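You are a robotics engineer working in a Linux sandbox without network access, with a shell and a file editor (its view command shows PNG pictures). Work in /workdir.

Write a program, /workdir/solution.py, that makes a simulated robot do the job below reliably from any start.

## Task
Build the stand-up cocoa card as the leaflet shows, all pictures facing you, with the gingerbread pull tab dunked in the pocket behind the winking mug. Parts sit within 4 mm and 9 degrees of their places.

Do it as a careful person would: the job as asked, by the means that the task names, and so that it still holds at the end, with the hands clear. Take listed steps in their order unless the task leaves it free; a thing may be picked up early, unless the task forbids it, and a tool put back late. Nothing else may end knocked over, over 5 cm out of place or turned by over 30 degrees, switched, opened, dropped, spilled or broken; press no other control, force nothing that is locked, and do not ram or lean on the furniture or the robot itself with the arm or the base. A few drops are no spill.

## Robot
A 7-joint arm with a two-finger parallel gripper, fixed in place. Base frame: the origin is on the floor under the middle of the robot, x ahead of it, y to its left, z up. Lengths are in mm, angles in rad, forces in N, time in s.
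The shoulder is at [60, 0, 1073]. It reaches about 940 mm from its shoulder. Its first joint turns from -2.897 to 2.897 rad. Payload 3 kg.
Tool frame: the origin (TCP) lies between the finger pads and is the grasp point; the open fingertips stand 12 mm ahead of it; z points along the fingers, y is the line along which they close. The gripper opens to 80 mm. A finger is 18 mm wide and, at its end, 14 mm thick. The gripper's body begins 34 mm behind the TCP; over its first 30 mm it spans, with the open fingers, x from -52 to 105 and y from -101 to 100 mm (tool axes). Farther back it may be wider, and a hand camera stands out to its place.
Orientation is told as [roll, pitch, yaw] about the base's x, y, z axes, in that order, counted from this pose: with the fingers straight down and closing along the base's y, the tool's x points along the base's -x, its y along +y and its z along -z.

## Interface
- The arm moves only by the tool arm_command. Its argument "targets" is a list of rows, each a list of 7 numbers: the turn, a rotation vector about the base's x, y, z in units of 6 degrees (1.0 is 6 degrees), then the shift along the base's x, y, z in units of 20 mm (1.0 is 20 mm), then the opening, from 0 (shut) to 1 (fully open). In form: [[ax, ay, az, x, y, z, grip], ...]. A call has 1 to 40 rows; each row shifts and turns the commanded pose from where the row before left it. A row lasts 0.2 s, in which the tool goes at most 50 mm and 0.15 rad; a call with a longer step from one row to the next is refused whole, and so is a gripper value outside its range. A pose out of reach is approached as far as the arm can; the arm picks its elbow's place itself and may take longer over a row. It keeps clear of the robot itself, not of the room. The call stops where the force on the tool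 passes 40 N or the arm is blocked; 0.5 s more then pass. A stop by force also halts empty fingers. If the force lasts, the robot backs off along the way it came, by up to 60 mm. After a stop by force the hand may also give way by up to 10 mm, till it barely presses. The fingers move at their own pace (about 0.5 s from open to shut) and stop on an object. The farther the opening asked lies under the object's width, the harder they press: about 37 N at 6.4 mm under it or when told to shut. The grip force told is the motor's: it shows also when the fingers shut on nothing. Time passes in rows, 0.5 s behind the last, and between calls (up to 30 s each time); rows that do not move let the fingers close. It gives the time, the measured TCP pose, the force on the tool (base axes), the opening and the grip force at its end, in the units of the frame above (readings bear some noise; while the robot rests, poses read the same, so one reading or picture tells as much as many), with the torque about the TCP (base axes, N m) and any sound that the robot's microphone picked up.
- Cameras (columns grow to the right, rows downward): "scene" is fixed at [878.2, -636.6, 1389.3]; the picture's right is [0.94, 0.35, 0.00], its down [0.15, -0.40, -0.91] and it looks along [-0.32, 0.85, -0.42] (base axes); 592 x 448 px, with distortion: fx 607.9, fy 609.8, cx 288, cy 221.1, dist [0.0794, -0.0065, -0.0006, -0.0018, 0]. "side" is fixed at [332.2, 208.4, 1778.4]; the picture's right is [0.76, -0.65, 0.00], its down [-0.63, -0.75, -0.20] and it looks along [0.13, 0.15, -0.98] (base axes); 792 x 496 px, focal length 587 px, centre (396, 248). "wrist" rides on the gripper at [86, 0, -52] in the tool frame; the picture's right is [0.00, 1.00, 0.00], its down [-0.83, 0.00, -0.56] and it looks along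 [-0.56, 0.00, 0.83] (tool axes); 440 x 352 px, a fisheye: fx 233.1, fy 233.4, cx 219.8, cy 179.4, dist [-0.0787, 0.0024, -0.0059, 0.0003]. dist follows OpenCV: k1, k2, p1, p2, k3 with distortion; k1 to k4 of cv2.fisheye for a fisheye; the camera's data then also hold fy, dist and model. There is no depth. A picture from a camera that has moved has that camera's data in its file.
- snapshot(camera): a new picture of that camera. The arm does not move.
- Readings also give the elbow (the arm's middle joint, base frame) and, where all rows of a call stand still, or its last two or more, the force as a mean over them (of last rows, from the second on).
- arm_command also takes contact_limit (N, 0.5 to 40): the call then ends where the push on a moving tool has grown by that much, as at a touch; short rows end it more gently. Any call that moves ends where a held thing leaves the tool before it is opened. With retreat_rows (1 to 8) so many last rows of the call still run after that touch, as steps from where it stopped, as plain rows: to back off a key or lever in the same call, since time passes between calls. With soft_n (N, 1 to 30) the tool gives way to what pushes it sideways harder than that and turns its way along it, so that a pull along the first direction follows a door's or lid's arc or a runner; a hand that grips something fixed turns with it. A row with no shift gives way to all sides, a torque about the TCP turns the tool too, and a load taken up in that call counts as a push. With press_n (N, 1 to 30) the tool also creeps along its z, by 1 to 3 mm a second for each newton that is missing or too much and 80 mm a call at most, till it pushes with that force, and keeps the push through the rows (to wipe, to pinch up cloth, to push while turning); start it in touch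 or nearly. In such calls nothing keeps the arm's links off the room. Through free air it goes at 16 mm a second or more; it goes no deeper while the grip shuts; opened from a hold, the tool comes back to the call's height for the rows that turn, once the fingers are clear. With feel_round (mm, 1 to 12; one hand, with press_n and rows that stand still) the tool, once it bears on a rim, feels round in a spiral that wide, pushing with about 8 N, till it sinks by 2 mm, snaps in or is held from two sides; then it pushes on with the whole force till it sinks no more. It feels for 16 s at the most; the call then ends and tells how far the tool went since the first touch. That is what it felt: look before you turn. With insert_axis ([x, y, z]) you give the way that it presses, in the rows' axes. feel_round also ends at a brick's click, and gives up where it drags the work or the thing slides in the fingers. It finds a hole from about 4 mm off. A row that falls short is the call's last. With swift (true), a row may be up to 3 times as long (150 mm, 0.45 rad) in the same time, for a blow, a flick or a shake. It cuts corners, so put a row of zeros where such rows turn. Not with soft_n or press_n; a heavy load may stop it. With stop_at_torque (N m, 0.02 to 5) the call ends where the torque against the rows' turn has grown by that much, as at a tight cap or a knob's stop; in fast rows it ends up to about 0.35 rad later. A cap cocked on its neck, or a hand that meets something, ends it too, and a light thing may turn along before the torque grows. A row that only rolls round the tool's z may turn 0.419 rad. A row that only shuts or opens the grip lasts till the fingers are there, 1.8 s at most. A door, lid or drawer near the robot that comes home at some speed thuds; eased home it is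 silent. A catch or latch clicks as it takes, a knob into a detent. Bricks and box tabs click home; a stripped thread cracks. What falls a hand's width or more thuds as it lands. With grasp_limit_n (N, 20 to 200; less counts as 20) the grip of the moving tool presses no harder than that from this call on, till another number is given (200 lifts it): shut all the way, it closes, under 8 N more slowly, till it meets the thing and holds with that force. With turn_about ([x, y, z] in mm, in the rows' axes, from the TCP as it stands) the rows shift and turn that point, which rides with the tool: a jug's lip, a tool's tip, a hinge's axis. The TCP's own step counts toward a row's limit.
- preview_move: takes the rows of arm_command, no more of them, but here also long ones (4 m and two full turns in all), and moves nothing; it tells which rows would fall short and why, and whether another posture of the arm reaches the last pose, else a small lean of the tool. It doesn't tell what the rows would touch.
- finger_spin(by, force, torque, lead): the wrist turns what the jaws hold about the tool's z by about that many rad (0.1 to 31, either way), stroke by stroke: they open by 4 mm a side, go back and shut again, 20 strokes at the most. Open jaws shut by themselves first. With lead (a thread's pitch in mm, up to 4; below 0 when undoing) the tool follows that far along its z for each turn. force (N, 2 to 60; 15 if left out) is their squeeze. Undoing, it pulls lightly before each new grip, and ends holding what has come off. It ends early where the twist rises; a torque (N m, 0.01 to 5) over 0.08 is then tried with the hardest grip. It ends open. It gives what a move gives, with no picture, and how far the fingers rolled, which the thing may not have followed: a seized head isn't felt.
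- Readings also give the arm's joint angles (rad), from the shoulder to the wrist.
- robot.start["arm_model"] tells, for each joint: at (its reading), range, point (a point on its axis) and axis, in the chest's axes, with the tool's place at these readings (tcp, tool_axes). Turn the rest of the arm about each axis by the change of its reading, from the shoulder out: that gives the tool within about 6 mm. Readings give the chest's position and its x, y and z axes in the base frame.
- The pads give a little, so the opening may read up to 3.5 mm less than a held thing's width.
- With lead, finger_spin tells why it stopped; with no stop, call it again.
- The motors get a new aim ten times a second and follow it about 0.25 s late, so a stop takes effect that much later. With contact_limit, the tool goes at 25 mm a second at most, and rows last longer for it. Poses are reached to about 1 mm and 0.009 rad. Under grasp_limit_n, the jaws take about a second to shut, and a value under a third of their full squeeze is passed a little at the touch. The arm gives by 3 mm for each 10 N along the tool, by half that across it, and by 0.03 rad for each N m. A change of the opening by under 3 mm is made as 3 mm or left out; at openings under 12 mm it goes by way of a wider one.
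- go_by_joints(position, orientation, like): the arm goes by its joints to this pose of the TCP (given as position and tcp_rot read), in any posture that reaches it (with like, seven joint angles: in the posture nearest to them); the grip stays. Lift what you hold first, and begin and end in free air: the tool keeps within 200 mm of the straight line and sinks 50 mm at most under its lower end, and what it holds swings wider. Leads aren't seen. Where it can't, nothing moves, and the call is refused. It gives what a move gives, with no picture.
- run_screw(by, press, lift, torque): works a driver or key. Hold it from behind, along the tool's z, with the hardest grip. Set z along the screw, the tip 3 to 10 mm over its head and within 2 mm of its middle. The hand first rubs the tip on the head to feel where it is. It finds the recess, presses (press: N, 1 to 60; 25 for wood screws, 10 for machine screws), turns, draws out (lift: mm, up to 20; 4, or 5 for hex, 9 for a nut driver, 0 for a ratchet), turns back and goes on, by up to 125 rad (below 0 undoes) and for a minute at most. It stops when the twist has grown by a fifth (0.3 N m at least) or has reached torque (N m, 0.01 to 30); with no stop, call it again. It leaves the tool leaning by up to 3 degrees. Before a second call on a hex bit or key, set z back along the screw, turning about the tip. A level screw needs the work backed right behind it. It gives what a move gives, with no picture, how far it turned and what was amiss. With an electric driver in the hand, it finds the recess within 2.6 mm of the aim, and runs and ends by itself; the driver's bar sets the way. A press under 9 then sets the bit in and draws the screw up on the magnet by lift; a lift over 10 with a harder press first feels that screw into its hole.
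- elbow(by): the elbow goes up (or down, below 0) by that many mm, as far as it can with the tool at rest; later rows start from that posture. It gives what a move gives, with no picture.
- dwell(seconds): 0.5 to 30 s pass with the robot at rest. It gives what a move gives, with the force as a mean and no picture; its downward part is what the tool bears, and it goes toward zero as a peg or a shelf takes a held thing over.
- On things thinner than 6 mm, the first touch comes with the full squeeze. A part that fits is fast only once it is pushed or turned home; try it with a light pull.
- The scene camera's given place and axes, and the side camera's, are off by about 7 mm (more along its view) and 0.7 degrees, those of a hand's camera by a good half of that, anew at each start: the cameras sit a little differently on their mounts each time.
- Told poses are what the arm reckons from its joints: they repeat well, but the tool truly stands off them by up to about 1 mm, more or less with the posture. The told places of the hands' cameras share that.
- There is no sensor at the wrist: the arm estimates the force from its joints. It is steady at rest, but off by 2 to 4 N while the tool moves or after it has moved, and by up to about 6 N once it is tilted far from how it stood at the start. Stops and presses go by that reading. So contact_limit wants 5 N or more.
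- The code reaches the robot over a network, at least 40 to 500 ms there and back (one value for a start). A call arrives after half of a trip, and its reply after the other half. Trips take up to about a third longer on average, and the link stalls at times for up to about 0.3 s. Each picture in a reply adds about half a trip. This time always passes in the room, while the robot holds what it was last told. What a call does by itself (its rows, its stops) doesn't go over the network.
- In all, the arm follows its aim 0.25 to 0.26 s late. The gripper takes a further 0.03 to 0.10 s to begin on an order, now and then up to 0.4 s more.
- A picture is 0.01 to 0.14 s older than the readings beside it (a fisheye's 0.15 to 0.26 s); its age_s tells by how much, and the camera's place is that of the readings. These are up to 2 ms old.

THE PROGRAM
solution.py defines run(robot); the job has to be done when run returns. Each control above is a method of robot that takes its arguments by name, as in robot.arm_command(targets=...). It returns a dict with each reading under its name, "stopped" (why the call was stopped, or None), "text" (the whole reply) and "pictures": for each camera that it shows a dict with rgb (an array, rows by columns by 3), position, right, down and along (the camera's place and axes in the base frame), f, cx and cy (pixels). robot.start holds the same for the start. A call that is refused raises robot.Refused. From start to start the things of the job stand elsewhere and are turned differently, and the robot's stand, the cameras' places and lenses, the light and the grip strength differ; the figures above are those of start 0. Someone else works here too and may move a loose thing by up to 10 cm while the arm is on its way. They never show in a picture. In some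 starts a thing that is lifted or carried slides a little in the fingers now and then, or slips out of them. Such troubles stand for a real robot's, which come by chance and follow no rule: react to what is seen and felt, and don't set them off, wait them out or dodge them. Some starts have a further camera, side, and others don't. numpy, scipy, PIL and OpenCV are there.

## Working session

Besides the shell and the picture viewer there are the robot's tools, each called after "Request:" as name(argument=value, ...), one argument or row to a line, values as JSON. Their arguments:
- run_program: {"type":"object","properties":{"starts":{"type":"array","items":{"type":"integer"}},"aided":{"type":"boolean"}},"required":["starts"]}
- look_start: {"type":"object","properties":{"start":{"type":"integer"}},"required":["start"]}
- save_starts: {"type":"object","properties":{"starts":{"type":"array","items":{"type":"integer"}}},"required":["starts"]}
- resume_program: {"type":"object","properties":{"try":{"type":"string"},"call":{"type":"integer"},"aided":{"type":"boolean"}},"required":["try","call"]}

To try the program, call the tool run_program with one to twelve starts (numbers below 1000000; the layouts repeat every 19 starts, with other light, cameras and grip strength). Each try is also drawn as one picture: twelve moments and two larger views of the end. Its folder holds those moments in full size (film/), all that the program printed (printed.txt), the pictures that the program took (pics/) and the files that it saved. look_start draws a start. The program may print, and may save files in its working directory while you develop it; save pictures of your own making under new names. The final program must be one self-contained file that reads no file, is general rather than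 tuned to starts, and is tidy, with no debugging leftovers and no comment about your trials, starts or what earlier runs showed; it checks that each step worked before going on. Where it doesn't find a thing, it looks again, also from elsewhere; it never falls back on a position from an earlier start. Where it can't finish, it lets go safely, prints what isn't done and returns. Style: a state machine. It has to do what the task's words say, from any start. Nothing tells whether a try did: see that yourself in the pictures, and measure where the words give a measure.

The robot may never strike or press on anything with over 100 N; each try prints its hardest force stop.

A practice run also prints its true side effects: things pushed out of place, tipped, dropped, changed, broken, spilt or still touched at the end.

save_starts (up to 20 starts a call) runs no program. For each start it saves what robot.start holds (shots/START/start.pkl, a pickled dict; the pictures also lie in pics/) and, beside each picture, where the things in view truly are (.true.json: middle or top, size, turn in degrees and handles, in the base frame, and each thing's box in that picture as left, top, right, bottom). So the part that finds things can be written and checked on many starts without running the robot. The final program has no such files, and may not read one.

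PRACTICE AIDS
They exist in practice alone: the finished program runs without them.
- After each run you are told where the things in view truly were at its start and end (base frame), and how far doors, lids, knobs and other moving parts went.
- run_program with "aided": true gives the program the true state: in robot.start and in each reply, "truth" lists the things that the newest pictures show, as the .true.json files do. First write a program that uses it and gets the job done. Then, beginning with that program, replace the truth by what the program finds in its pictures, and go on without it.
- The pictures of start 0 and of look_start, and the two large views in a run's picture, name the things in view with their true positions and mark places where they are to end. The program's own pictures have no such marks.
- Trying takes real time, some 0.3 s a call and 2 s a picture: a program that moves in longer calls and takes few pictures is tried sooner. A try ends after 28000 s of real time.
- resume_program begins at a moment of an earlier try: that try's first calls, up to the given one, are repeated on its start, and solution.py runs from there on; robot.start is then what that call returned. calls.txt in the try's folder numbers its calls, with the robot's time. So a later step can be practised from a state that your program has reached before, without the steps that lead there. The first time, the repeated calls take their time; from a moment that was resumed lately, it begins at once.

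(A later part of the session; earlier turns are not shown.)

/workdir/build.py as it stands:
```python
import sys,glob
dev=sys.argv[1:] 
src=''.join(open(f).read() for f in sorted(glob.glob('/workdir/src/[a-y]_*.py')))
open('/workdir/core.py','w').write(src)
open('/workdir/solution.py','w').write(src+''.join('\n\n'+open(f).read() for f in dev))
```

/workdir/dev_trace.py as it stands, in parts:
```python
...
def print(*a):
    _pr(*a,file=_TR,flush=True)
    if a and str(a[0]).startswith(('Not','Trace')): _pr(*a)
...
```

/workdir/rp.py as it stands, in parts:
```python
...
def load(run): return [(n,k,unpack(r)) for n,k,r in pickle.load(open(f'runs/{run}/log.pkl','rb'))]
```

```bash
cd /workdir && ls runs/050_start121 && cat sv.py && python3 sv.py runs/050_* ; sed -n 1,5p runs/050_start121/calls.txt | cut -c1-300; cat runs/050_start121/printed.txt
```

```text
calls.txt
film
film.png
pics
printed.txt
solution.py
import json,glob,sys,numpy as np
K=np.array([[.7071,-.7071,0],[.7071,.7071,0],[0,0,1]])
for d in sys.argv[1:]:
    fs=sorted(glob.glob(d+'/pics/*_wrist.json'));odd=[]
    for f in fs:
        j=json.load(open(f)); r=K@np.array(j['right']); yaw=np.degrees(np.arctan2(-r[0],r[1]))
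        if abs(abs(yaw)-60)<8 or abs(abs(yaw)-120)<8: odd.append(f.split('/')[-1][:3])
    calls=open(d+'/calls.txt').read().splitlines()
    print(d[5:],len(fs),calls[-1],'search views:',len(odd),odd[:6], open(d+'/printed.txt').read().strip()[:100])
050_start120 94 478 776.0 s arm_command search views: 0 [] 
050_start121 257 1064 2256.2 s arm_command search views: 64 ['109', '110', '343', '345', '362', '365'] Not done: the winking mug (picking up the winking mug didn't work in 24 tries).
Not done: the pull t
050_start122 94 486 866.0 s arm_command search views: 0 [] 
050_start123 165 657 1040.3 s arm_command search views: 34 ['073', '076', '097', '099', '117', '119'] 
050_start124 92 484 686.5 s arm_command search views: 0 [] 
050_start125 95 479 784.5 s arm_command search views: 0 [] 
050_start126 94 497 768.2 s arm_command search views: 0 [] 
050_start127 139 654 1100.4 s arm_command search views: 18 ['285', '288', '305', '307', '324', '326'] 
050_start128 94 494 722.8 s arm_command search views: 0 [] 
050_start129 148 690 1074.0 s arm_command search views: 15 ['182', '184', '201', '203', '224', '226'] 
1 0.3 s snapshot
2 1.0 s snapshot
3 1.6 s snapshot
4 10.6 s arm_command
5 11.0 s snapshot
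Not done: the winking mug (picking up the winking mug didn't work in 24 tries).
Not done: the pull tab (the winking mug is missing).
Not done: the banner (it fell where the hand has no room).
```

View /workdir/runs/050_start121/film.png

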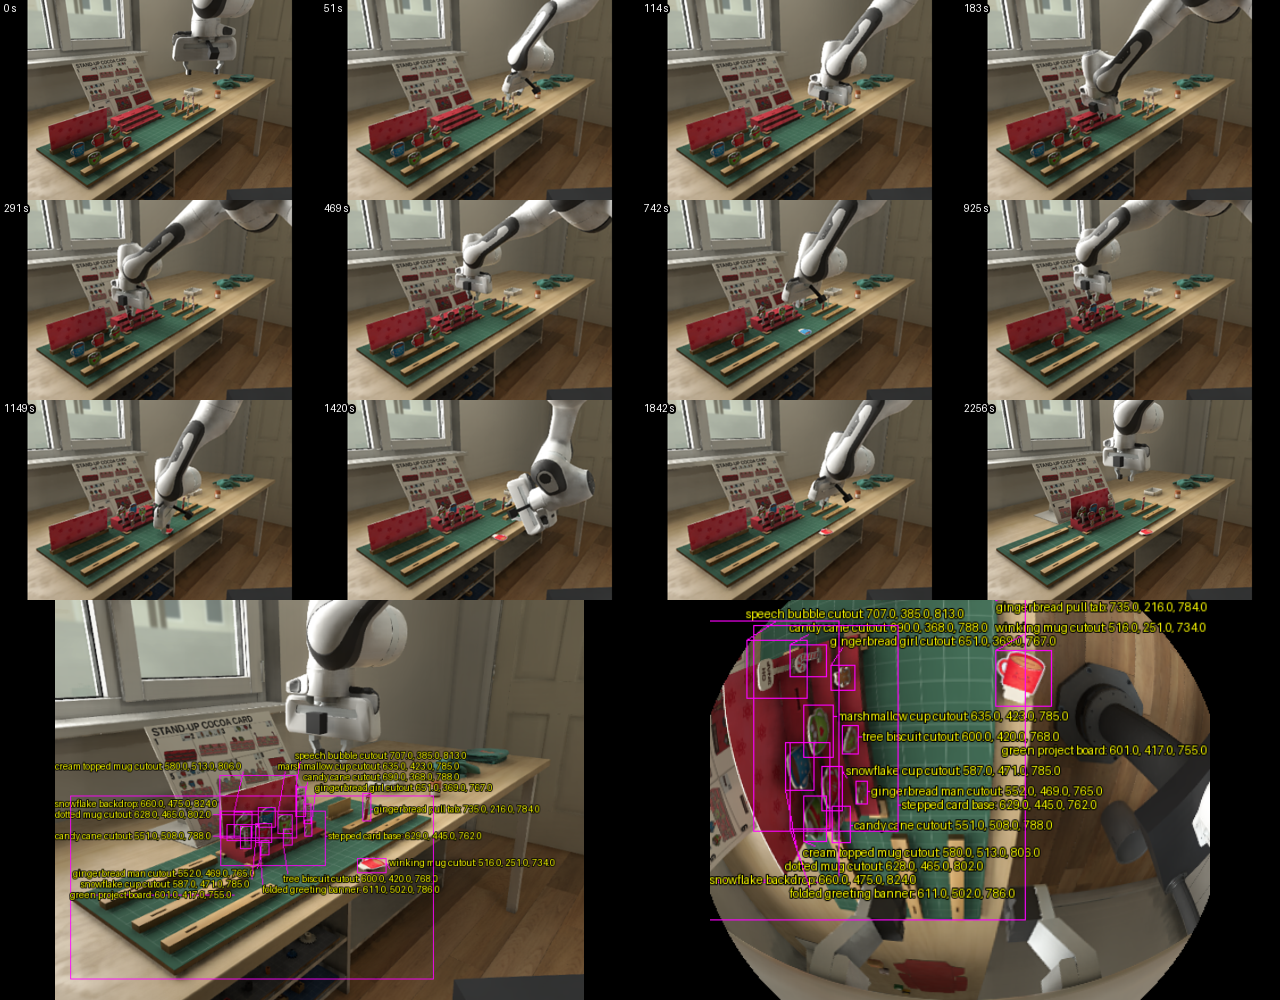

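```bash
cd /workdir && cat dev_trace.py dev_log.py tr.sh lg.py rep.py | cut -c1-220
```

```text
_TR=open('trace.txt','w');_pr=print
def print(*a):
    _pr(*a,file=_TR,flush=True)
    if a and str(a[0]).startswith(('Not','Trace')): _pr(*a)
_K=turn('z',-45)
def _true(job):
    out={}
    T=LOG.truth or []
    if 'O' not in LOG.__dict__:
        S=LOG.start.get('truth')
        if not S: return out
        ref={'gingerbread man cutout':(289.5,-150),'gingerbread girl cutout':(184.6,-150),'speech bubble cutout':(289.5,-85),'folded greeting banner':(249.7,5),'snowflake cup cutout':(-200.6,-150),'dotted mug cutout':(-3
        LOG.O=np.mean([np.array(t['centre'][:2]+[741])-_K@[*ref[t['name']],0] for t in S if t['name'] in ref],axis=0)
    return [(t['name'],(np.array(t['centre'])-LOG.O)@_K,t['yaw']+45,t['tilt'],np.array(t['foot_top_z'])-741,apply(invert(job.sight.kit),t['centre'])) for t in T if 'yaw' in t]
def _wrap():
    look=Job.look
    def l(self):
        try: v=look(self)
        except Astray: print('! look astray',len(LOG.log)-1,LOG.agr[-1:]);raise
        p=self.part;s=''
        if p is not None and (self.holding or p.foot is not None):
            P=self.held if self.holding else p.pose
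            lo,hi=p.bounds;c=apply(P,((lo[0]+hi[0])/2,0,(hi[1]+(0 if p.rides else -9.5))/2))
            key=p.name.replace('left ','').replace('right ','')
            m=sorted([t for t in _true(self) if key in t[0]],key=lambda t:np.linalg.norm(t[1]-c))
            if m: s='%s true-est %s yaw %.0f tilt %.0f'%('HELD' if self.holding else 'stand',np.round(m[0][5]-c,1),m[0][2],m[0][3])
        LOG.looks.append((len(LOG.log)-1,v.kit,v.drift,self.sight.mount_error,p and p.name,self.holding and self.grip.hold.copy()))
        print('  #%d t%.0f'%(len(LOG.log)-1,self.arm.reading['t']),np.array(LOG.agr[-2:]),np.round(self.here[:3,3],1),s);LOG.agr.clear()
        return v
    Job.look=l
    def after(cls,n,fmt):
        f=getattr(cls,n)
        def w(self,*a,**k):
            r=f(self,*a,**k);t=fmt(self,r,*a,**k)
            if t: print(t)
            return r
        setattr(cls,n,w)
    after(Sight,'_fit',lambda s,r,*a:LOG.agr.append(r))
    after(Job,'note_lean',lambda s,r,v,p:'     lean %s %.1f'%(p.name,p.lean))
    fl=find_loose
    def f(sc,p,near,reach):
        P,e=fl(sc,p,near,reach);c=apply(P,p.middle);key=p.name.replace('left ','').replace('right ','')
        m=sorted([t for t in _true(LOG.job) if key in t[0]],key=lambda t:np.linalg.norm(t[5]-c))
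        print('FOUND #%d %.2f'%(len(LOG.log)-1,e),np.round(c),'up',P[:3,2],'face',-P[:3,1],*([np.round(m[0][5]-c,1),'yaw %.0f tilt %.0f'%((m[0][2]+180)%360-180,m[0][3])] if m else []))
        LOG.found.append((len(LOG.log)-1,p.name,P,e,near,[(q.name,q.foot,q.lean,q.loose,q.face) for q in LOG.job.parts]));return P,e
    globals()['find_loose']=f
    after(Job,'stroke',lambda s,r,k:'STROKE %s at %s by %s twist %.0f yaw %.0f lean %.0f edge %s'%('press' if k.press else 'push',np.round(k.poses[0][:3,3]),np.round((k.poses[-1]-k.poses[0])[:3,3]),hand_yaw(k.poses[-1])-
    sp=Job.spot
    def spot(s):
        f=s.part.foot.copy();r=sp(s);print('     spot',s.part.name,None if s.part.foot is None else np.round(s.part.foot[0]-f[0],2));return r
    Job.spot=spot
    after(Job,'steady',lambda s,r,p,l:'   steady %s %s'%(p.name,l))
    after(Job,'go',lambda s,r,t,o=None,**k:(s.holding and k.get('contact_limit') and s.goal is not None and abs(s.here[0,3])<130) and '     push left %.1f %s at %s'%(s.left,'' if r else 'STOP',np.round(apply(s.held,(0,0,
    after(Arm,'feel_in',lambda s,r,w:'     feel left %.1f %s'%(LOG.job.left,(s.reading['stopped'] or 'None')[17:70]))
    mf=match_face
    def m(S,v,p,b,**k):
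        r=mf(S,v,p,b,**k);print('     face',p.name,r[0],'%.2f'%r[1]);return r
    globals()['match_face']=m
    step=Job.step
    def st(self,s):
        LOG.job=self
        r=step(self,s);g=self.grip
        if s is State.TAKE and self.holding: print('TOOK',self.part.name,np.round(g.hold[:3,3],1),'tilt %.0f'%np.degrees(np.arctan2(g.hold[2,0],g.hold[0,0])),g.take_lean,g.put_lean,'w',self.arm.width,self.arm.reading['fi
        if s is State.SURVEY: print([round(float(p.foot[0]),1) for p in self.parts if p.foot is not None],self.sight.mount_error)
        if s is State.SCOOP and self.holding: print('SCOOPED',np.round(g.hold[:3,3],1),g.hold[:3,2],'w',self.arm.width)
        if r.name in('GIVE_UP','LOCATE','HALT','SCOOP') or r is s or (r.name=='SEARCH' and s.name not in('SLIDE','TOPPLE')) or (r.name=='TAKE' and s.name!='SPOT'): print('! #%d'%(len(LOG.log)-1),self.part and self.part.n
        return r
    Job.step=st
    leave=Job.leave
    def lv(self):
        r=leave(self)
        if LOG.start.get('truth'):
            self.arm.view('scene')
            B=([t[1]*(1,1,0) for t in _true(self) if 'base' in t[0]]+[0])[0]
            for t in _true(self): print('END %-16s'%t[0][:16],np.round(t[1]-B,1),*t[2:5])
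        return r
    Job.leave=lv
_wrap()
import pickle as _pickle, traceback as _tb
np.set_printoptions(precision=2,suppress=True,linewidth=200)
class _Log:
    def __init__(s,robot):
        s._r=robot;s.looks=[];s.found=[];s.agr=[];s.Refused=robot.Refused;s.start=robot.start;s.log=[('start',{},s._pack(robot.start))];s.truth=robot.start.get('truth')
    def _pack(s,r):
        r=dict(r)
        if r.get('pictures'): r['pictures']={k:dict(p,rgb=cv2.imencode('.png',np.asarray(p['rgb'],np.uint8))[1].tobytes()) for k,p in r['pictures'].items()}
        return r
    def __getattr__(s,n):
        f=getattr(s._r,n)
        def g(**k):
            r=f(**k);s.log.append((n,k,s._pack(r)))
            if 'truth' in r and n=='snapshot': s.truth=r['truth']
            return r
        return g
_run=run
def run(robot):
    global LOG
    LOG=r=_Log(robot)
    try: _run(r)
    except Exception: print(_tb.format_exc())
    S=r.job.sight;_pickle.dump((S.kit,S.mount,S.mount_error,r.looks),open('cal.pkl','wb'))
    _pickle.dump(r.found,open('found.pkl','wb'))
    _pickle.dump(r.log,open('log.pkl','wb'))
#!/bin/bash
# tr.sh RUN : short trace
grep -v -e '^  #' -e '^END' -e '     lean' -e '     spot' -e '     face' -e '   steady' -e '^\[' -e 'SEARCH -> SEARCH' runs/$1/trace.txt | sed -e 's/  */ /g' -e 's/\[ /[/g' -e 's/\. /  /g' -e 's/\.\]/]/g' -e 's/  */ /g' 
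import sys
from rp import *
L=load(sys.argv[1]);a=int(sys.argv[2]);b=int(sys.argv[3]) if len(sys.argv)>3 else len(L)
kit,mount,me,looks=pickle.load(open(f'runs/{sys.argv[1]}/cal.pkl','rb'))
for i in range(a,min(b,len(L))):
    n,k,r=L[i]
    _,kit,drift,me,name,hold=[l for l in looks if l[0]<=i][-1]
    if n=='snapshot': print(i,'snap',name);continue
    T=np.array(k.get('targets',[[0]*7]))
    tool=invert(kit)@pose(r['position'],Rotation.from_euler('xyz',r['tcp_rot']).as_matrix()@np.diag([-1,1,-1.]))@nudge(drift)
    s=''
    if hold is not False:
        p=[p for p in leaflet_parts() if p.name==name][0];P=tool@invert(hold)
        s='tab %s rot %s'%(np.round(apply(P,(0,0,p.lowest))-p.place,1),np.round(Rotation.from_matrix(P[:3,:3]).as_rotvec(degrees=True),1))
    print(i,'r%d'%len(T),'g%.0f'%(T[-1,6]*80),'d',np.round(T[:,3:6].sum(0)*20@kit[:3,:3],1),s or np.round(tool[:3,3],1),'F',np.round(np.array(r['contact_force'])@kit[:3,:3],1),'w',r['width'],(r['stopped'] or '')[8:17])
"""offline replay of logged looks"""
import pickle,numpy as np,cv2,importlib,sys
import core
from core import *
np.set_printoptions(precision=2,suppress=True,linewidth=200)
class Rep:
    def __init__(s,d):
        s.log=pickle.load(open(d+'/log.pkl','rb'));kit,mount,me,looks=pickle.load(open(d+'/cal.pkl','rb'))
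        s.S=Sight(mount);s.S.kit=kit;s.S.mount_error=me;s.looks={l[0]:l for l in looks}
    def view(s,i):
        r=s.log[i][2];p=dict(r['pictures']['wrist']);p['rgb']=cv2.imdecode(np.frombuffer(p['rgb'],np.uint8),1)
        w=[x[2]['width'] for x in s.log[:i+1] if 'width' in x[2]][-1]
        v=View(p,w);l=s.looks[i];v.kit,v.drift=l[1],l[2];s.S.mount_error=l[3];return v
    def truth(s,i,key):
        return [t for t in s.log[i][2].get('truth') or [] if key in t['name']]
```

```bash
cd /workdir && python3 build.py dev_trace.py dev_log.py
```

```text
(no output)
```

Request:
run_program(
  starts=[121],
  aided=true,
)

```text
start 121: the program ran to its end; ended at 946 s after 514 calls; force stops 0; side effects: none; picture: runs/051_start121/film.png
truly, at the start (base frame, mm): gingerbread man cutout middle [728.0, 134.0, 764.0], turned -45.0 degrees; tree biscuit cutout middle [701.0, 254.0, 767.0], turned -45.0 degrees; gingerbread girl cutout middle [654.0, 209.0, 766.0], turned -45.0 degrees; candy cane cutout middle [808.0, 147.0, 773.0], turned -45.0 degrees; snowflake cup cutout middle [382.0, 481.0, 770.0], turned -45.0 degrees; marshmallow cup cutout middle [289.0, 573.0, 770.0], turned -45.0 degrees; candy cane cutout middle [689.0, 174.0, 773.0], turned -45.0 degrees; cream topped mug cutout middle [447.0, 529.0, 777.0], turned -45.0 degrees; dotted mug cutout middle [340.0, 636.0, 773.0], turned -45.0 degrees; winking mug cutout middle [398.0, 584.0, 773.0], turned -45.0 degrees; speech bubble cutout middle [774.0, 180.0, 784.0], turned -45.0 degrees; gingerbread pull tab middle [735.0, 216.0, 784.0], turned -45.0 degrees; snowflake backdrop middle [468.0, 652.0, 795.0], turned -45.0 degrees; folded greeting banner middle [810.0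, 272.0, 773.0], turned -45.0 degrees; green project board middle [601.0, 417.0, 755.0], turned -45.0 degrees; stepped card base middle [629.0, 445.0, 762.0], turned -45.0 degrees
truly, at the end (base frame, mm): gingerbread man cutout middle [551.0, 470.0, 765.0], turned -45.0 degrees; tree biscuit cutout middle [600.0, 421.0, 768.0], turned -45.0 degrees; gingerbread girl cutout middle [650.0, 371.0, 767.0], turned -45.0 degrees; candy cane cutout middle [551.0, 509.0, 788.0], turned -45.0 degrees; snowflake cup cutout middle [587.0, 473.0, 785.0], turned -45.0 degrees; marshmallow cup cutout middle [634.0, 425.0, 785.0], turned -45.0 degrees; candy cane cutout middle [690.0, 369.0, 788.0], turned -45.0 degrees; cream topped mug cutout middle [581.0, 517.0, 806.0], turned -45.0 degrees; dotted mug cutout middle [629.0, 469.0, 802.0], turned -45.0 degrees; winking mug cutout middle [680.0, 423.0, 802.0], turned -45.0 degrees; speech bubble cutout middle [708.0, 389.0, 813.0], turned -45.0 degrees; gingerbread pull tab middle [685.0, 422.0, 829.0], turned -45.0 degrees; snowflake backdrop middle [659.0, 477.0, 824.0], turned -45.0 degrees; folded greeting banner middle [623.0, 513.0, 867.0], turned -45.0 degrees; green project board middle [601.0, 417.0, 755.0], turned -45.0 degrees; stepped card base middle [629.0, 446.0, 762.0], turned -45.0 degrees
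```

```bash
cd /workdir && cp bak/solution_050.py solution.py && python3 - <<'E'
import json,glob,numpy as np
K=np.array([[.7071,-.7071,0],[.7071,.7071,0],[0,0,1]])
O=np.array([629,445,741.])
calls={int(l.split()[0]):l.split()[1:] for l in open('runs/050_start121/calls.txt')}
fs=sorted(glob.glob('runs/050_start121/pics/*_wrist.json'),key=lambda f:int(f.split('/')[-1].split('_')[0]))
print(json.load(open(fs[5])))
out=[]
for f in fs:
    n=int(f.split('/')[-1].split('_')[0])
    if n<440: continue
    j=json.load(open(f)); r=K@np.array(j['right']); yaw=np.degrees(np.arctan2(-r[0],r[1]))
    p=K@(np.array(j['position'])-O)
    out.append('%d:%.0f,%.0f,%.0f/%.0f'%(n,*p,yaw))
print(' '.join(out))
E
cat mkres.py | head -30; cat dev_res.py | head -40
```

```text
{'position': [344.2, 529.7, 918.3], 'right': [-0.7081, 0.7061, 0.0006], 'down': [0.46, 0.4607, 0.7591], 'along': [0.5356, 0.5378, -0.651], 'f': 233.1, 'cx': 219.8, 'cy': 179.4, 'fy': 233.4, 'dist': [-0.0787, 0.0024, -0.0059, 0.0003], 'model': 'fisheye', 'age_s': 0.205}
447:-105,-212,169/-0 449:-50,-306,168/60 451:55,-305,169/120 453:108,-213,169/180 457:-10,-277,117/90 467:108,-212,169/-180 469:54,-305,169/120 471:-50,-305,169/60 473:-103,-213,169/0 489:75,16,156/-180 497:72,13,172/180 500:-14,-96,158/90 503:-188,27,185/180 506:-260,-189,141/90 509:-173,-65,135/180 521:-36,-117,170/180 523:-89,-209,171/120 526:-194,-208,170/60 528:-245,-117,171/0 531:-316,-93,184/0 533:-264,-184,183/60 535:-158,-184,184/120 537:-105,-91,183/-180 540:-222,-165,105/90 551:-59,-104,184/180 553:-114,-198,184/120 555:-219,-196,184/60 557:-272,-105,184/-0 560:-202,-194,73/90 568:110,-107,183/180 570:56,-200,183/120 572:-50,-199,183/60 575:-102,-107,184/0 578:-22,-177,73/90 586:-110,-158,170/-0 588:-56,-252,170/60 590:49,-250,170/120 592:102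,-157,170/180 595:83,-156,97/-176 605:-109,-162,170/-0 607:-53,-254,170/60 609:53,-253,170/120 611:105,-159,170/-180 614:72,-198,98/153 626:102,-156,170/180 629:49,-248,170/120 631:-57,-247,170/60 633:-108,-155,171/-0 636:-11,-225,73/90 647:106,-213,170/180 649:51,-306,170/120 651:-55,-305,170/60 653:-107,-214,170/0 655:-107,-157,170/0 657:-53,-249,170/60 660:52,-248,171/120 662:105,-155,171/-180 665:-13,-227,74/90 677:109,-213,170/-180 679:54,-307,171/120 681:-51,-306,170/60 683:-104,-214,170/0 686:2,-271,118/90 699:-101,-213,170/-0 701:-47,-307,170/60 703:60,-305,170/120 705:112,-213,170/180 708:-5,-295,73/90 718:111,-212,170/-180 720:56,-306,169/120 722:-50,-304,170/60 724:-101,-213,170/0 737:134,-174,171/-180 739:79,-266,171/120 741:-27,-264,170/60 743:-79,-172,170/0 745:-38,-205,170/0 747:16,-297,170/60 749:121,-296,170/120 751:174,-203,170/-180 754:77,-279,98/90 763:165,-212,171/-180 765:110,-306,170/120 767:4,-305,171/60 769:-48,-214,171/0 772:85,-309,74/90 783:169,-212,170/-180 785:115,-305,170/120 787:10,-304,170/60 789:-43,-213,170/0 792:83,-309,74/90 801:166,-212,170/-180 803:110,-305,170/120 805:5,-304,170/60 807:-46,-212,170/0 810:53,-323,72/90 818:-49,-212,170/0 820:6,-306,170/60 822:112,-304,170/120 824:164,-211,170/-180 827:47,-321,73/90 837:164,-211,170/-180 839:109,-304,170/120 841:4,-305,169/60 843:-49,-213,170/0 846:53,-324,72/90 855:-50,-213,170/0 857:6,-307,170/60 859:112,-305,170/120 861:164,-211,170/-180 864:62,-294,73/90 872:-48,-212,170/-0 874:6,-306,170/60 877:112,-305,171/120 879:164,-213,170/180 882:62,-293,74/90 893:165,-214,170/180 895:109,-307,170/120 897:3,-305,171/60 899:-48,-212,171/-0 902:54,-324,73/90 911:164,-212,170/180 913:108,-306,170/120 915:2,-305,170/60 917:-49,-213,170/-0 921:65,-296,73/90 929:-49,-213,170/0 931:6,-306,170/60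 933:111,-305,170/120 935:164,-211,170/-180 938:63,-293,73/90 945:-190,29,185/-180 948:-176,36,179/-180 956:-191,28,184/-180 959:286,-200,139/90 962:375,-82,156/-180 976:180,17,179/-180 981:181,16,187/-180 984:96,-96,169/90 987:-258,-133,173/90 990:-173,37,177/-180 999:85,43,200/-180 1007:84,35,211/180 1010:-3,-72,186/90 1013:249,-133,154/90 1016:266,8,140/-180 1030:-37,34,239/-180 1037:-38,34,236/180 1043:-39,33,236/180 1051:-36,32,236/180 1060:-36,32,238/180 1067:-37,43,209/180 1071:-37,43,235/180 1074:69,35,214/180 1077:-56,-68,218/90 1080:71,37,213/180 1084:-81,-67,233/90 1087:70,37,214/180 1090:-31,-66,248/90 1093:70,38,213/180 1096:52,45,213/180 1098:-2,-47,213/120 1100:-108,-46,214/60 1102:-158,46,214/-0 1106:72,35,213/180 1109:-73,-120,178/90 1111:-1,-119,177/90 1113:69,-119,177/90 1116:-13,-93,158/90 1119:59,10,213/180 1122:-40,-94,173/90 1125:96,-94,170/90 1128:169,10,212/180 1131:70,-94,185/90
"""mkres.py RUN exp.py : builds a solution.py for resuming, with the calibration of RUN embedded"""
import sys,pickle,subprocess,numpy as np
kit,mount,me,looks=pickle.load(open(f'runs/{sys.argv[1]}/cal.pkl','rb'))
open('dev_res.py','w').write(f'''
KIT=np.array({kit.tolist()});MOUNT=np.array({mount.tolist()});ME=np.array({me.tolist()})
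np.set_printoptions(precision=1,suppress=True,linewidth=200)
def resumed(robot):
    job=Job.__new__(Job)
    arm=job.arm=Arm.__new__(Arm);arm.robot=robot;arm.reading=robot.snapshot(camera='wrist') if 'position' not in robot.start else robot.start
    arm.aim=arm.pose;arm.opening=arm.width;arm.shoulder=np.array([60,0,1073.])
    job.sight=Sight(MOUNT);job.sight.kit=KIT;job.sight.mount_error=ME
    job.parts=leaflet_parts();job.named={{p.name:p for p in job.parts}};job.backdrop=job.named['backdrop']
    for p in job.parts: p.foot=np.array(p.place,float)
    job.placed=[];job.undone={{}};job.part=job.goal=job.grip=None;job.holding=False;job.drift=np.zeros(6);job.trim=np.eye(4);job.tries=Counter();job.overviews=[]
    return job
def truth(job,key,cam='wrist'):
    T=job.arm.robot.snapshot(camera=cam)['truth']
    for t in T:
        if key in t['name']: return np.round(apply(invert(job.sight.kit),t['centre']),1),(t['yaw']+45+180)%360-180,t['tilt'],np.array(t['foot_top_z'])-741
def state(job):
    r=job.arm.reading
    return 't%.0f'%r['t'],np.round(job.here[:3,3],1),'F',np.array(r['contact_force'])@KIT[:3,:3],'w',r['width'],(r['stopped'] or '')[:70]
''')
subprocess.run(['python3','build.py','dev_res.py',sys.argv[2]])

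KIT=np.array([[0.7089902829666773, 0.7052182489547646, 0.0, 560.8935219764371], [-0.7052182489547649, 0.7089902829666778, 0.0, 305.6392168206389], [0.0, 0.0, 0.9999999999999641, 741.602864675042], [0.0, 0.0, 0.0, 1.0]]);MOUNT=np.array([[0.00020559604796579044, -0.8262209424784837, -0.5633461741595751, 86.09545527072635], [0.9999990953481721, -0.0005789873451867443, 0.0012141155178991697, 0.4244715851287424], [-0.0013292979732741528, -0.5633459141447814, 0.8262200759986882, -52.07189650473424], [0.0, 0.0, 0.0, 1.0]]);ME=np.array([2.460853149517002, -3.2837909727462407, 0.7423619531740532, 5.56826812254992, 5.769998047148762, 1.3875950057833644])
np.set_printoptions(precision=1,suppress=True,linewidth=200)
def resumed(robot):
    job=Job.__new__(Job)
    arm=job.arm=Arm.__new__(Arm);arm.robot=robot;arm.reading=robot.snapshot(camera='wrist') if 'position' not in robot.start else robot.start
    arm.aim=arm.pose;arm.opening=arm.width;arm.shoulder=np.array([60,0,1073.])
    job.sight=Sight(MOUNT);job.sight.kit=KIT;job.sight.mount_error=ME
    job.parts=leaflet_parts();job.named={p.name:p for p in job.parts};job.backdrop=job.named['backdrop']
    for p in job.parts: p.foot=np.array(p.place,float)
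    job.placed=[];job.undone={};job.part=job.goal=job.grip=None;job.holding=False;job.drift=np.zeros(6);job.trim=np.eye(4);job.tries=Counter();job.overviews=[]
    return job
def truth(job,key,cam='wrist'):
    T=job.arm.robot.snapshot(camera=cam)['truth']
    for t in T:
        if key in t['name']: return np.round(apply(invert(job.sight.kit),t['centre']),1),(t['yaw']+45+180)%360-180,t['tilt'],np.array(t['foot_top_z'])-741
def state(job):
    r=job.arm.reading
    return 't%.0f'%r['t'],np.round(job.here[:3,3],1),'F',np.array(r['contact_force'])@KIT[:3,:3],'w',r['width'],(r['stopped'] or '')[:70]
```

```bash
cd /workdir && cat > om.py <<'E'
"""om.py RUN baseX baseY u0 u1 v0 v1 z n1 n2 ... : top-down crops of a clean run's wrist pictures"""
import json,sys,numpy as np,cv2
K=np.array([[.7071,-.7071,0],[.7071,.7071,0],[0,0,1]])
d=sys.argv[1];bx,by,u0,u1,v0,v1,z=map(float,sys.argv[2:9]);O=np.array([bx,by,741.])
tiles=[]
for n in sys.argv[9:]:
    f='runs/%s/pics/%03d_wrist'%(d,int(n));j=json.load(open(f+'.json'));im=cv2.imread(f+'.png')
    us,vs=np.meshgrid(np.arange(u0,u1,.75),np.arange(v1,v0,-.75))
    P=np.stack([us,vs,0*us+z],-1)@K+O-j['position']
    C=P@np.array([j['right'],j['down'],j['along']]).T
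    px,_=cv2.fisheye.projectPoints(C.reshape(-1,1,3),np.zeros(3),np.zeros(3),np.array([[j['f'],0,j['cx']],[0,j['fy'],j['cy']],[0,0,1]]),np.array(j['dist']))
    t=cv2.remap(im,px.reshape(*us.shape,2).astype(np.float32),None,cv2.INTER_CUBIC)
    cv2.putText(t,n,(2,14),0,.5,(255,255,255),1);tiles.append(t)
c=max(1,1300//tiles[0].shape[1])
while len(tiles)%c: tiles.append(0*tiles[0])
cv2.imwrite('m.png',np.vstack([np.hstack(tiles[i:i+c]) for i in range(0,len(tiles),c)]))
E
python3 om.py 050_start121 629 445 -60 130 -270 -110 -3 568 592 611 626 647 662 677 705 718 734 737 751 763 783 801 824 837 861 879 893 911 935 2>&1 | tail -1; python3 om.py 050_start121 629 445 -60 130 -270 -110 -3 568 592 611 626 647 662 677 705 718 737 751 763 783 801 824 837 861 879 893 911 935
```

```text
FileNotFoundError: [Errno 2] No such file or directory: 'runs/050_start121/pics/734_wrist.json'
```

View /workdir/m.png

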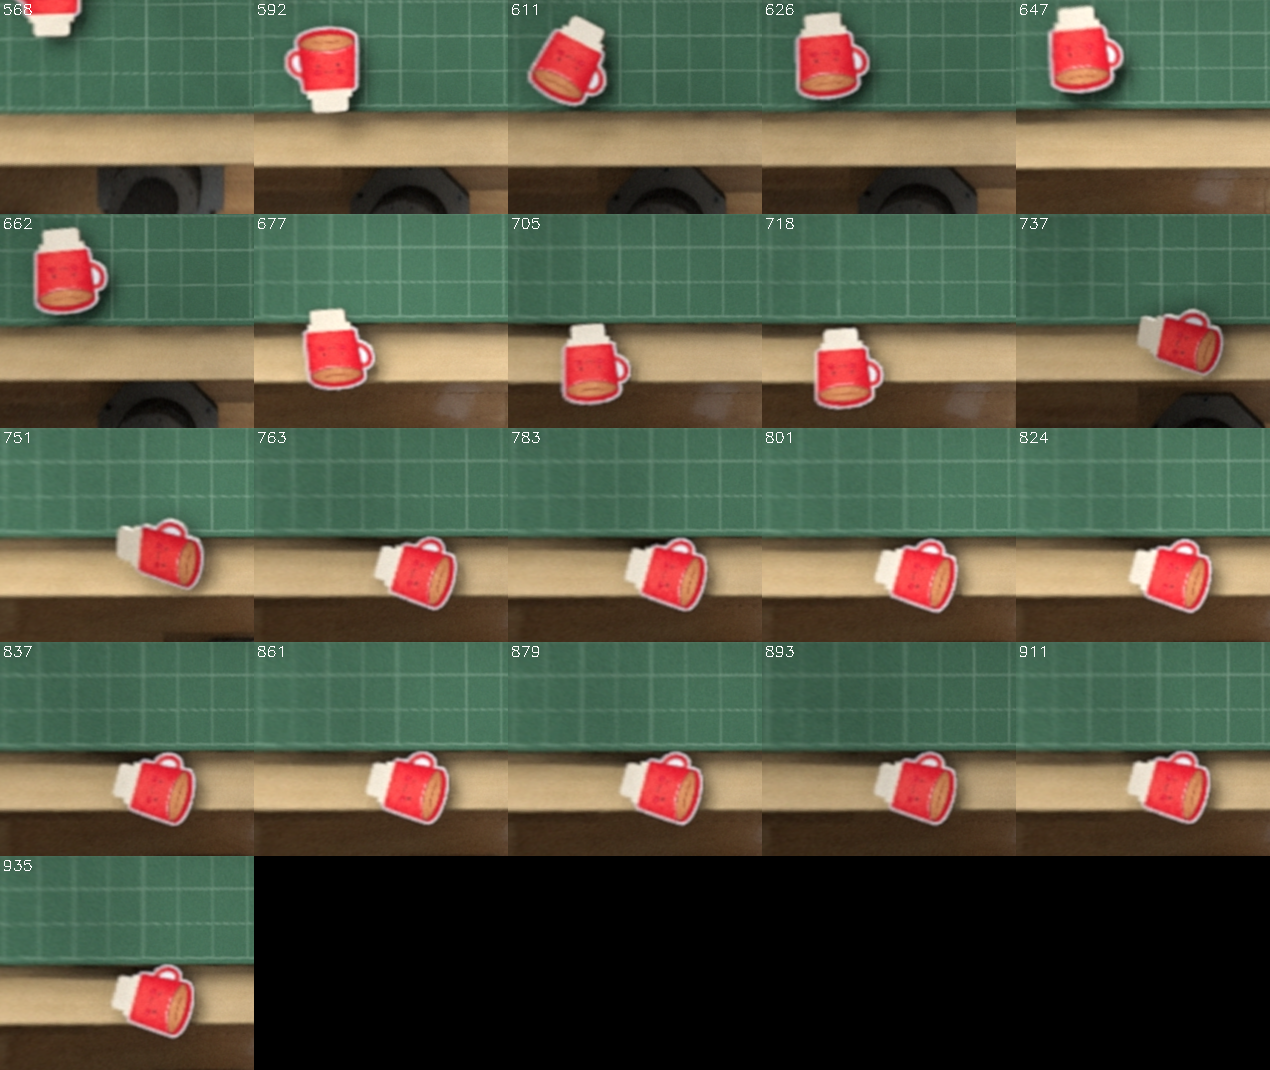

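```bash
cd /workdir && sed -n '1013,1110p' runs/050_start121/calls.txt | head -0; python3 - <<'E'
import cv2,numpy as np
ns=[1016,1030,1037,1043,1051,1060,1067,1071,1074]
T=[]
for n in ns:
    im=cv2.imread('runs/050_start121/pics/%d_wrist.png'%n)[90:330,90:350]
    im=cv2.resize(im,None,fx=1.7,fy=1.7,interpolation=cv2.INTER_CUBIC);cv2.putText(im,str(n),(2,18),0,.7,(255,255,255),2);T.append(im)
cv2.imwrite('m.png',np.vstack([np.hstack(T[i:i+3]) for i in (0,3,6)]))
E
tail -75 runs/050_start121/calls.txt | tr '\n' ';' | sed 's/arm_command/a/g;s/snapshot/S/g'
```

```text
990 2106.0 s a;991 2108.0 s a;992 2108.4 s S;993 2110.1 s a;994 2113.4 s a;995 2115.0 s a;996 2116.8 s a;997 2119.5 s a;998 2122.1 s a;999 2122.6 s S;1000 2124.8 s a;1001 2126.6 s a;1002 2128.6 s a;1003 2129.1 s S;1004 2130.8 s a;1005 2132.5 s a;1006 2133.0 s S;1007 2134.7 s a;1008 2138.6 s a;1009 2139.0 s S;1010 2143.4 s a;1011 2144.7 s a;1012 2145.2 s S;1013 2147.1 s a;1014 2151.1 s a;1015 2151.5 s S;1016 2155.9 s a;1017 2157.5 s a;1018 2157.9 s S;1019 2159.8 s a;1020 2163.8 s a;1021 2164.2 s S;1022 2168.6 s a;1023 2170.1 s a;1024 2170.6 s S;1025 2172.3 s a;1026 2173.6 s a;1027 2174.1 s S;1028 2177.4 s a;1029 2177.8 s S;1030 2181.1 s a;1031 2181.5 s S;1032 2184.8 s a;1033 2185.3 s S;1034 2199.5 s a;1035 2203.5 s a;1036 2204.8 s a;1037 2205.2 s S;1038 2209.5 s a;1039 2210.9 s a;1040 2211.3 s S;1041 2213.4 s a;1042 2213.8 s S;1043 2215.9 s a;1044 2216.3 s S;1045 2218.9 s a;1046 2220.3 s a;1047 2220.8 s S;1048 2222.5 s a;1049 2226.4 s a;1050 2226.8 s S;1051 2231.1 s a;1052 2232.5 s a;1053 2232.9 s S;1054 2235.5 s a;1055 2236.9 s a;1056 2237.4 s S;1057 2239.1 s a;1058 2243.1 s a;1059 2243.6 s S;1060 2247.8 s a;1061 2249.2 s a;1062 2249.7 s S;1063 2252.2 s a;1064 2256.2 s a;
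```

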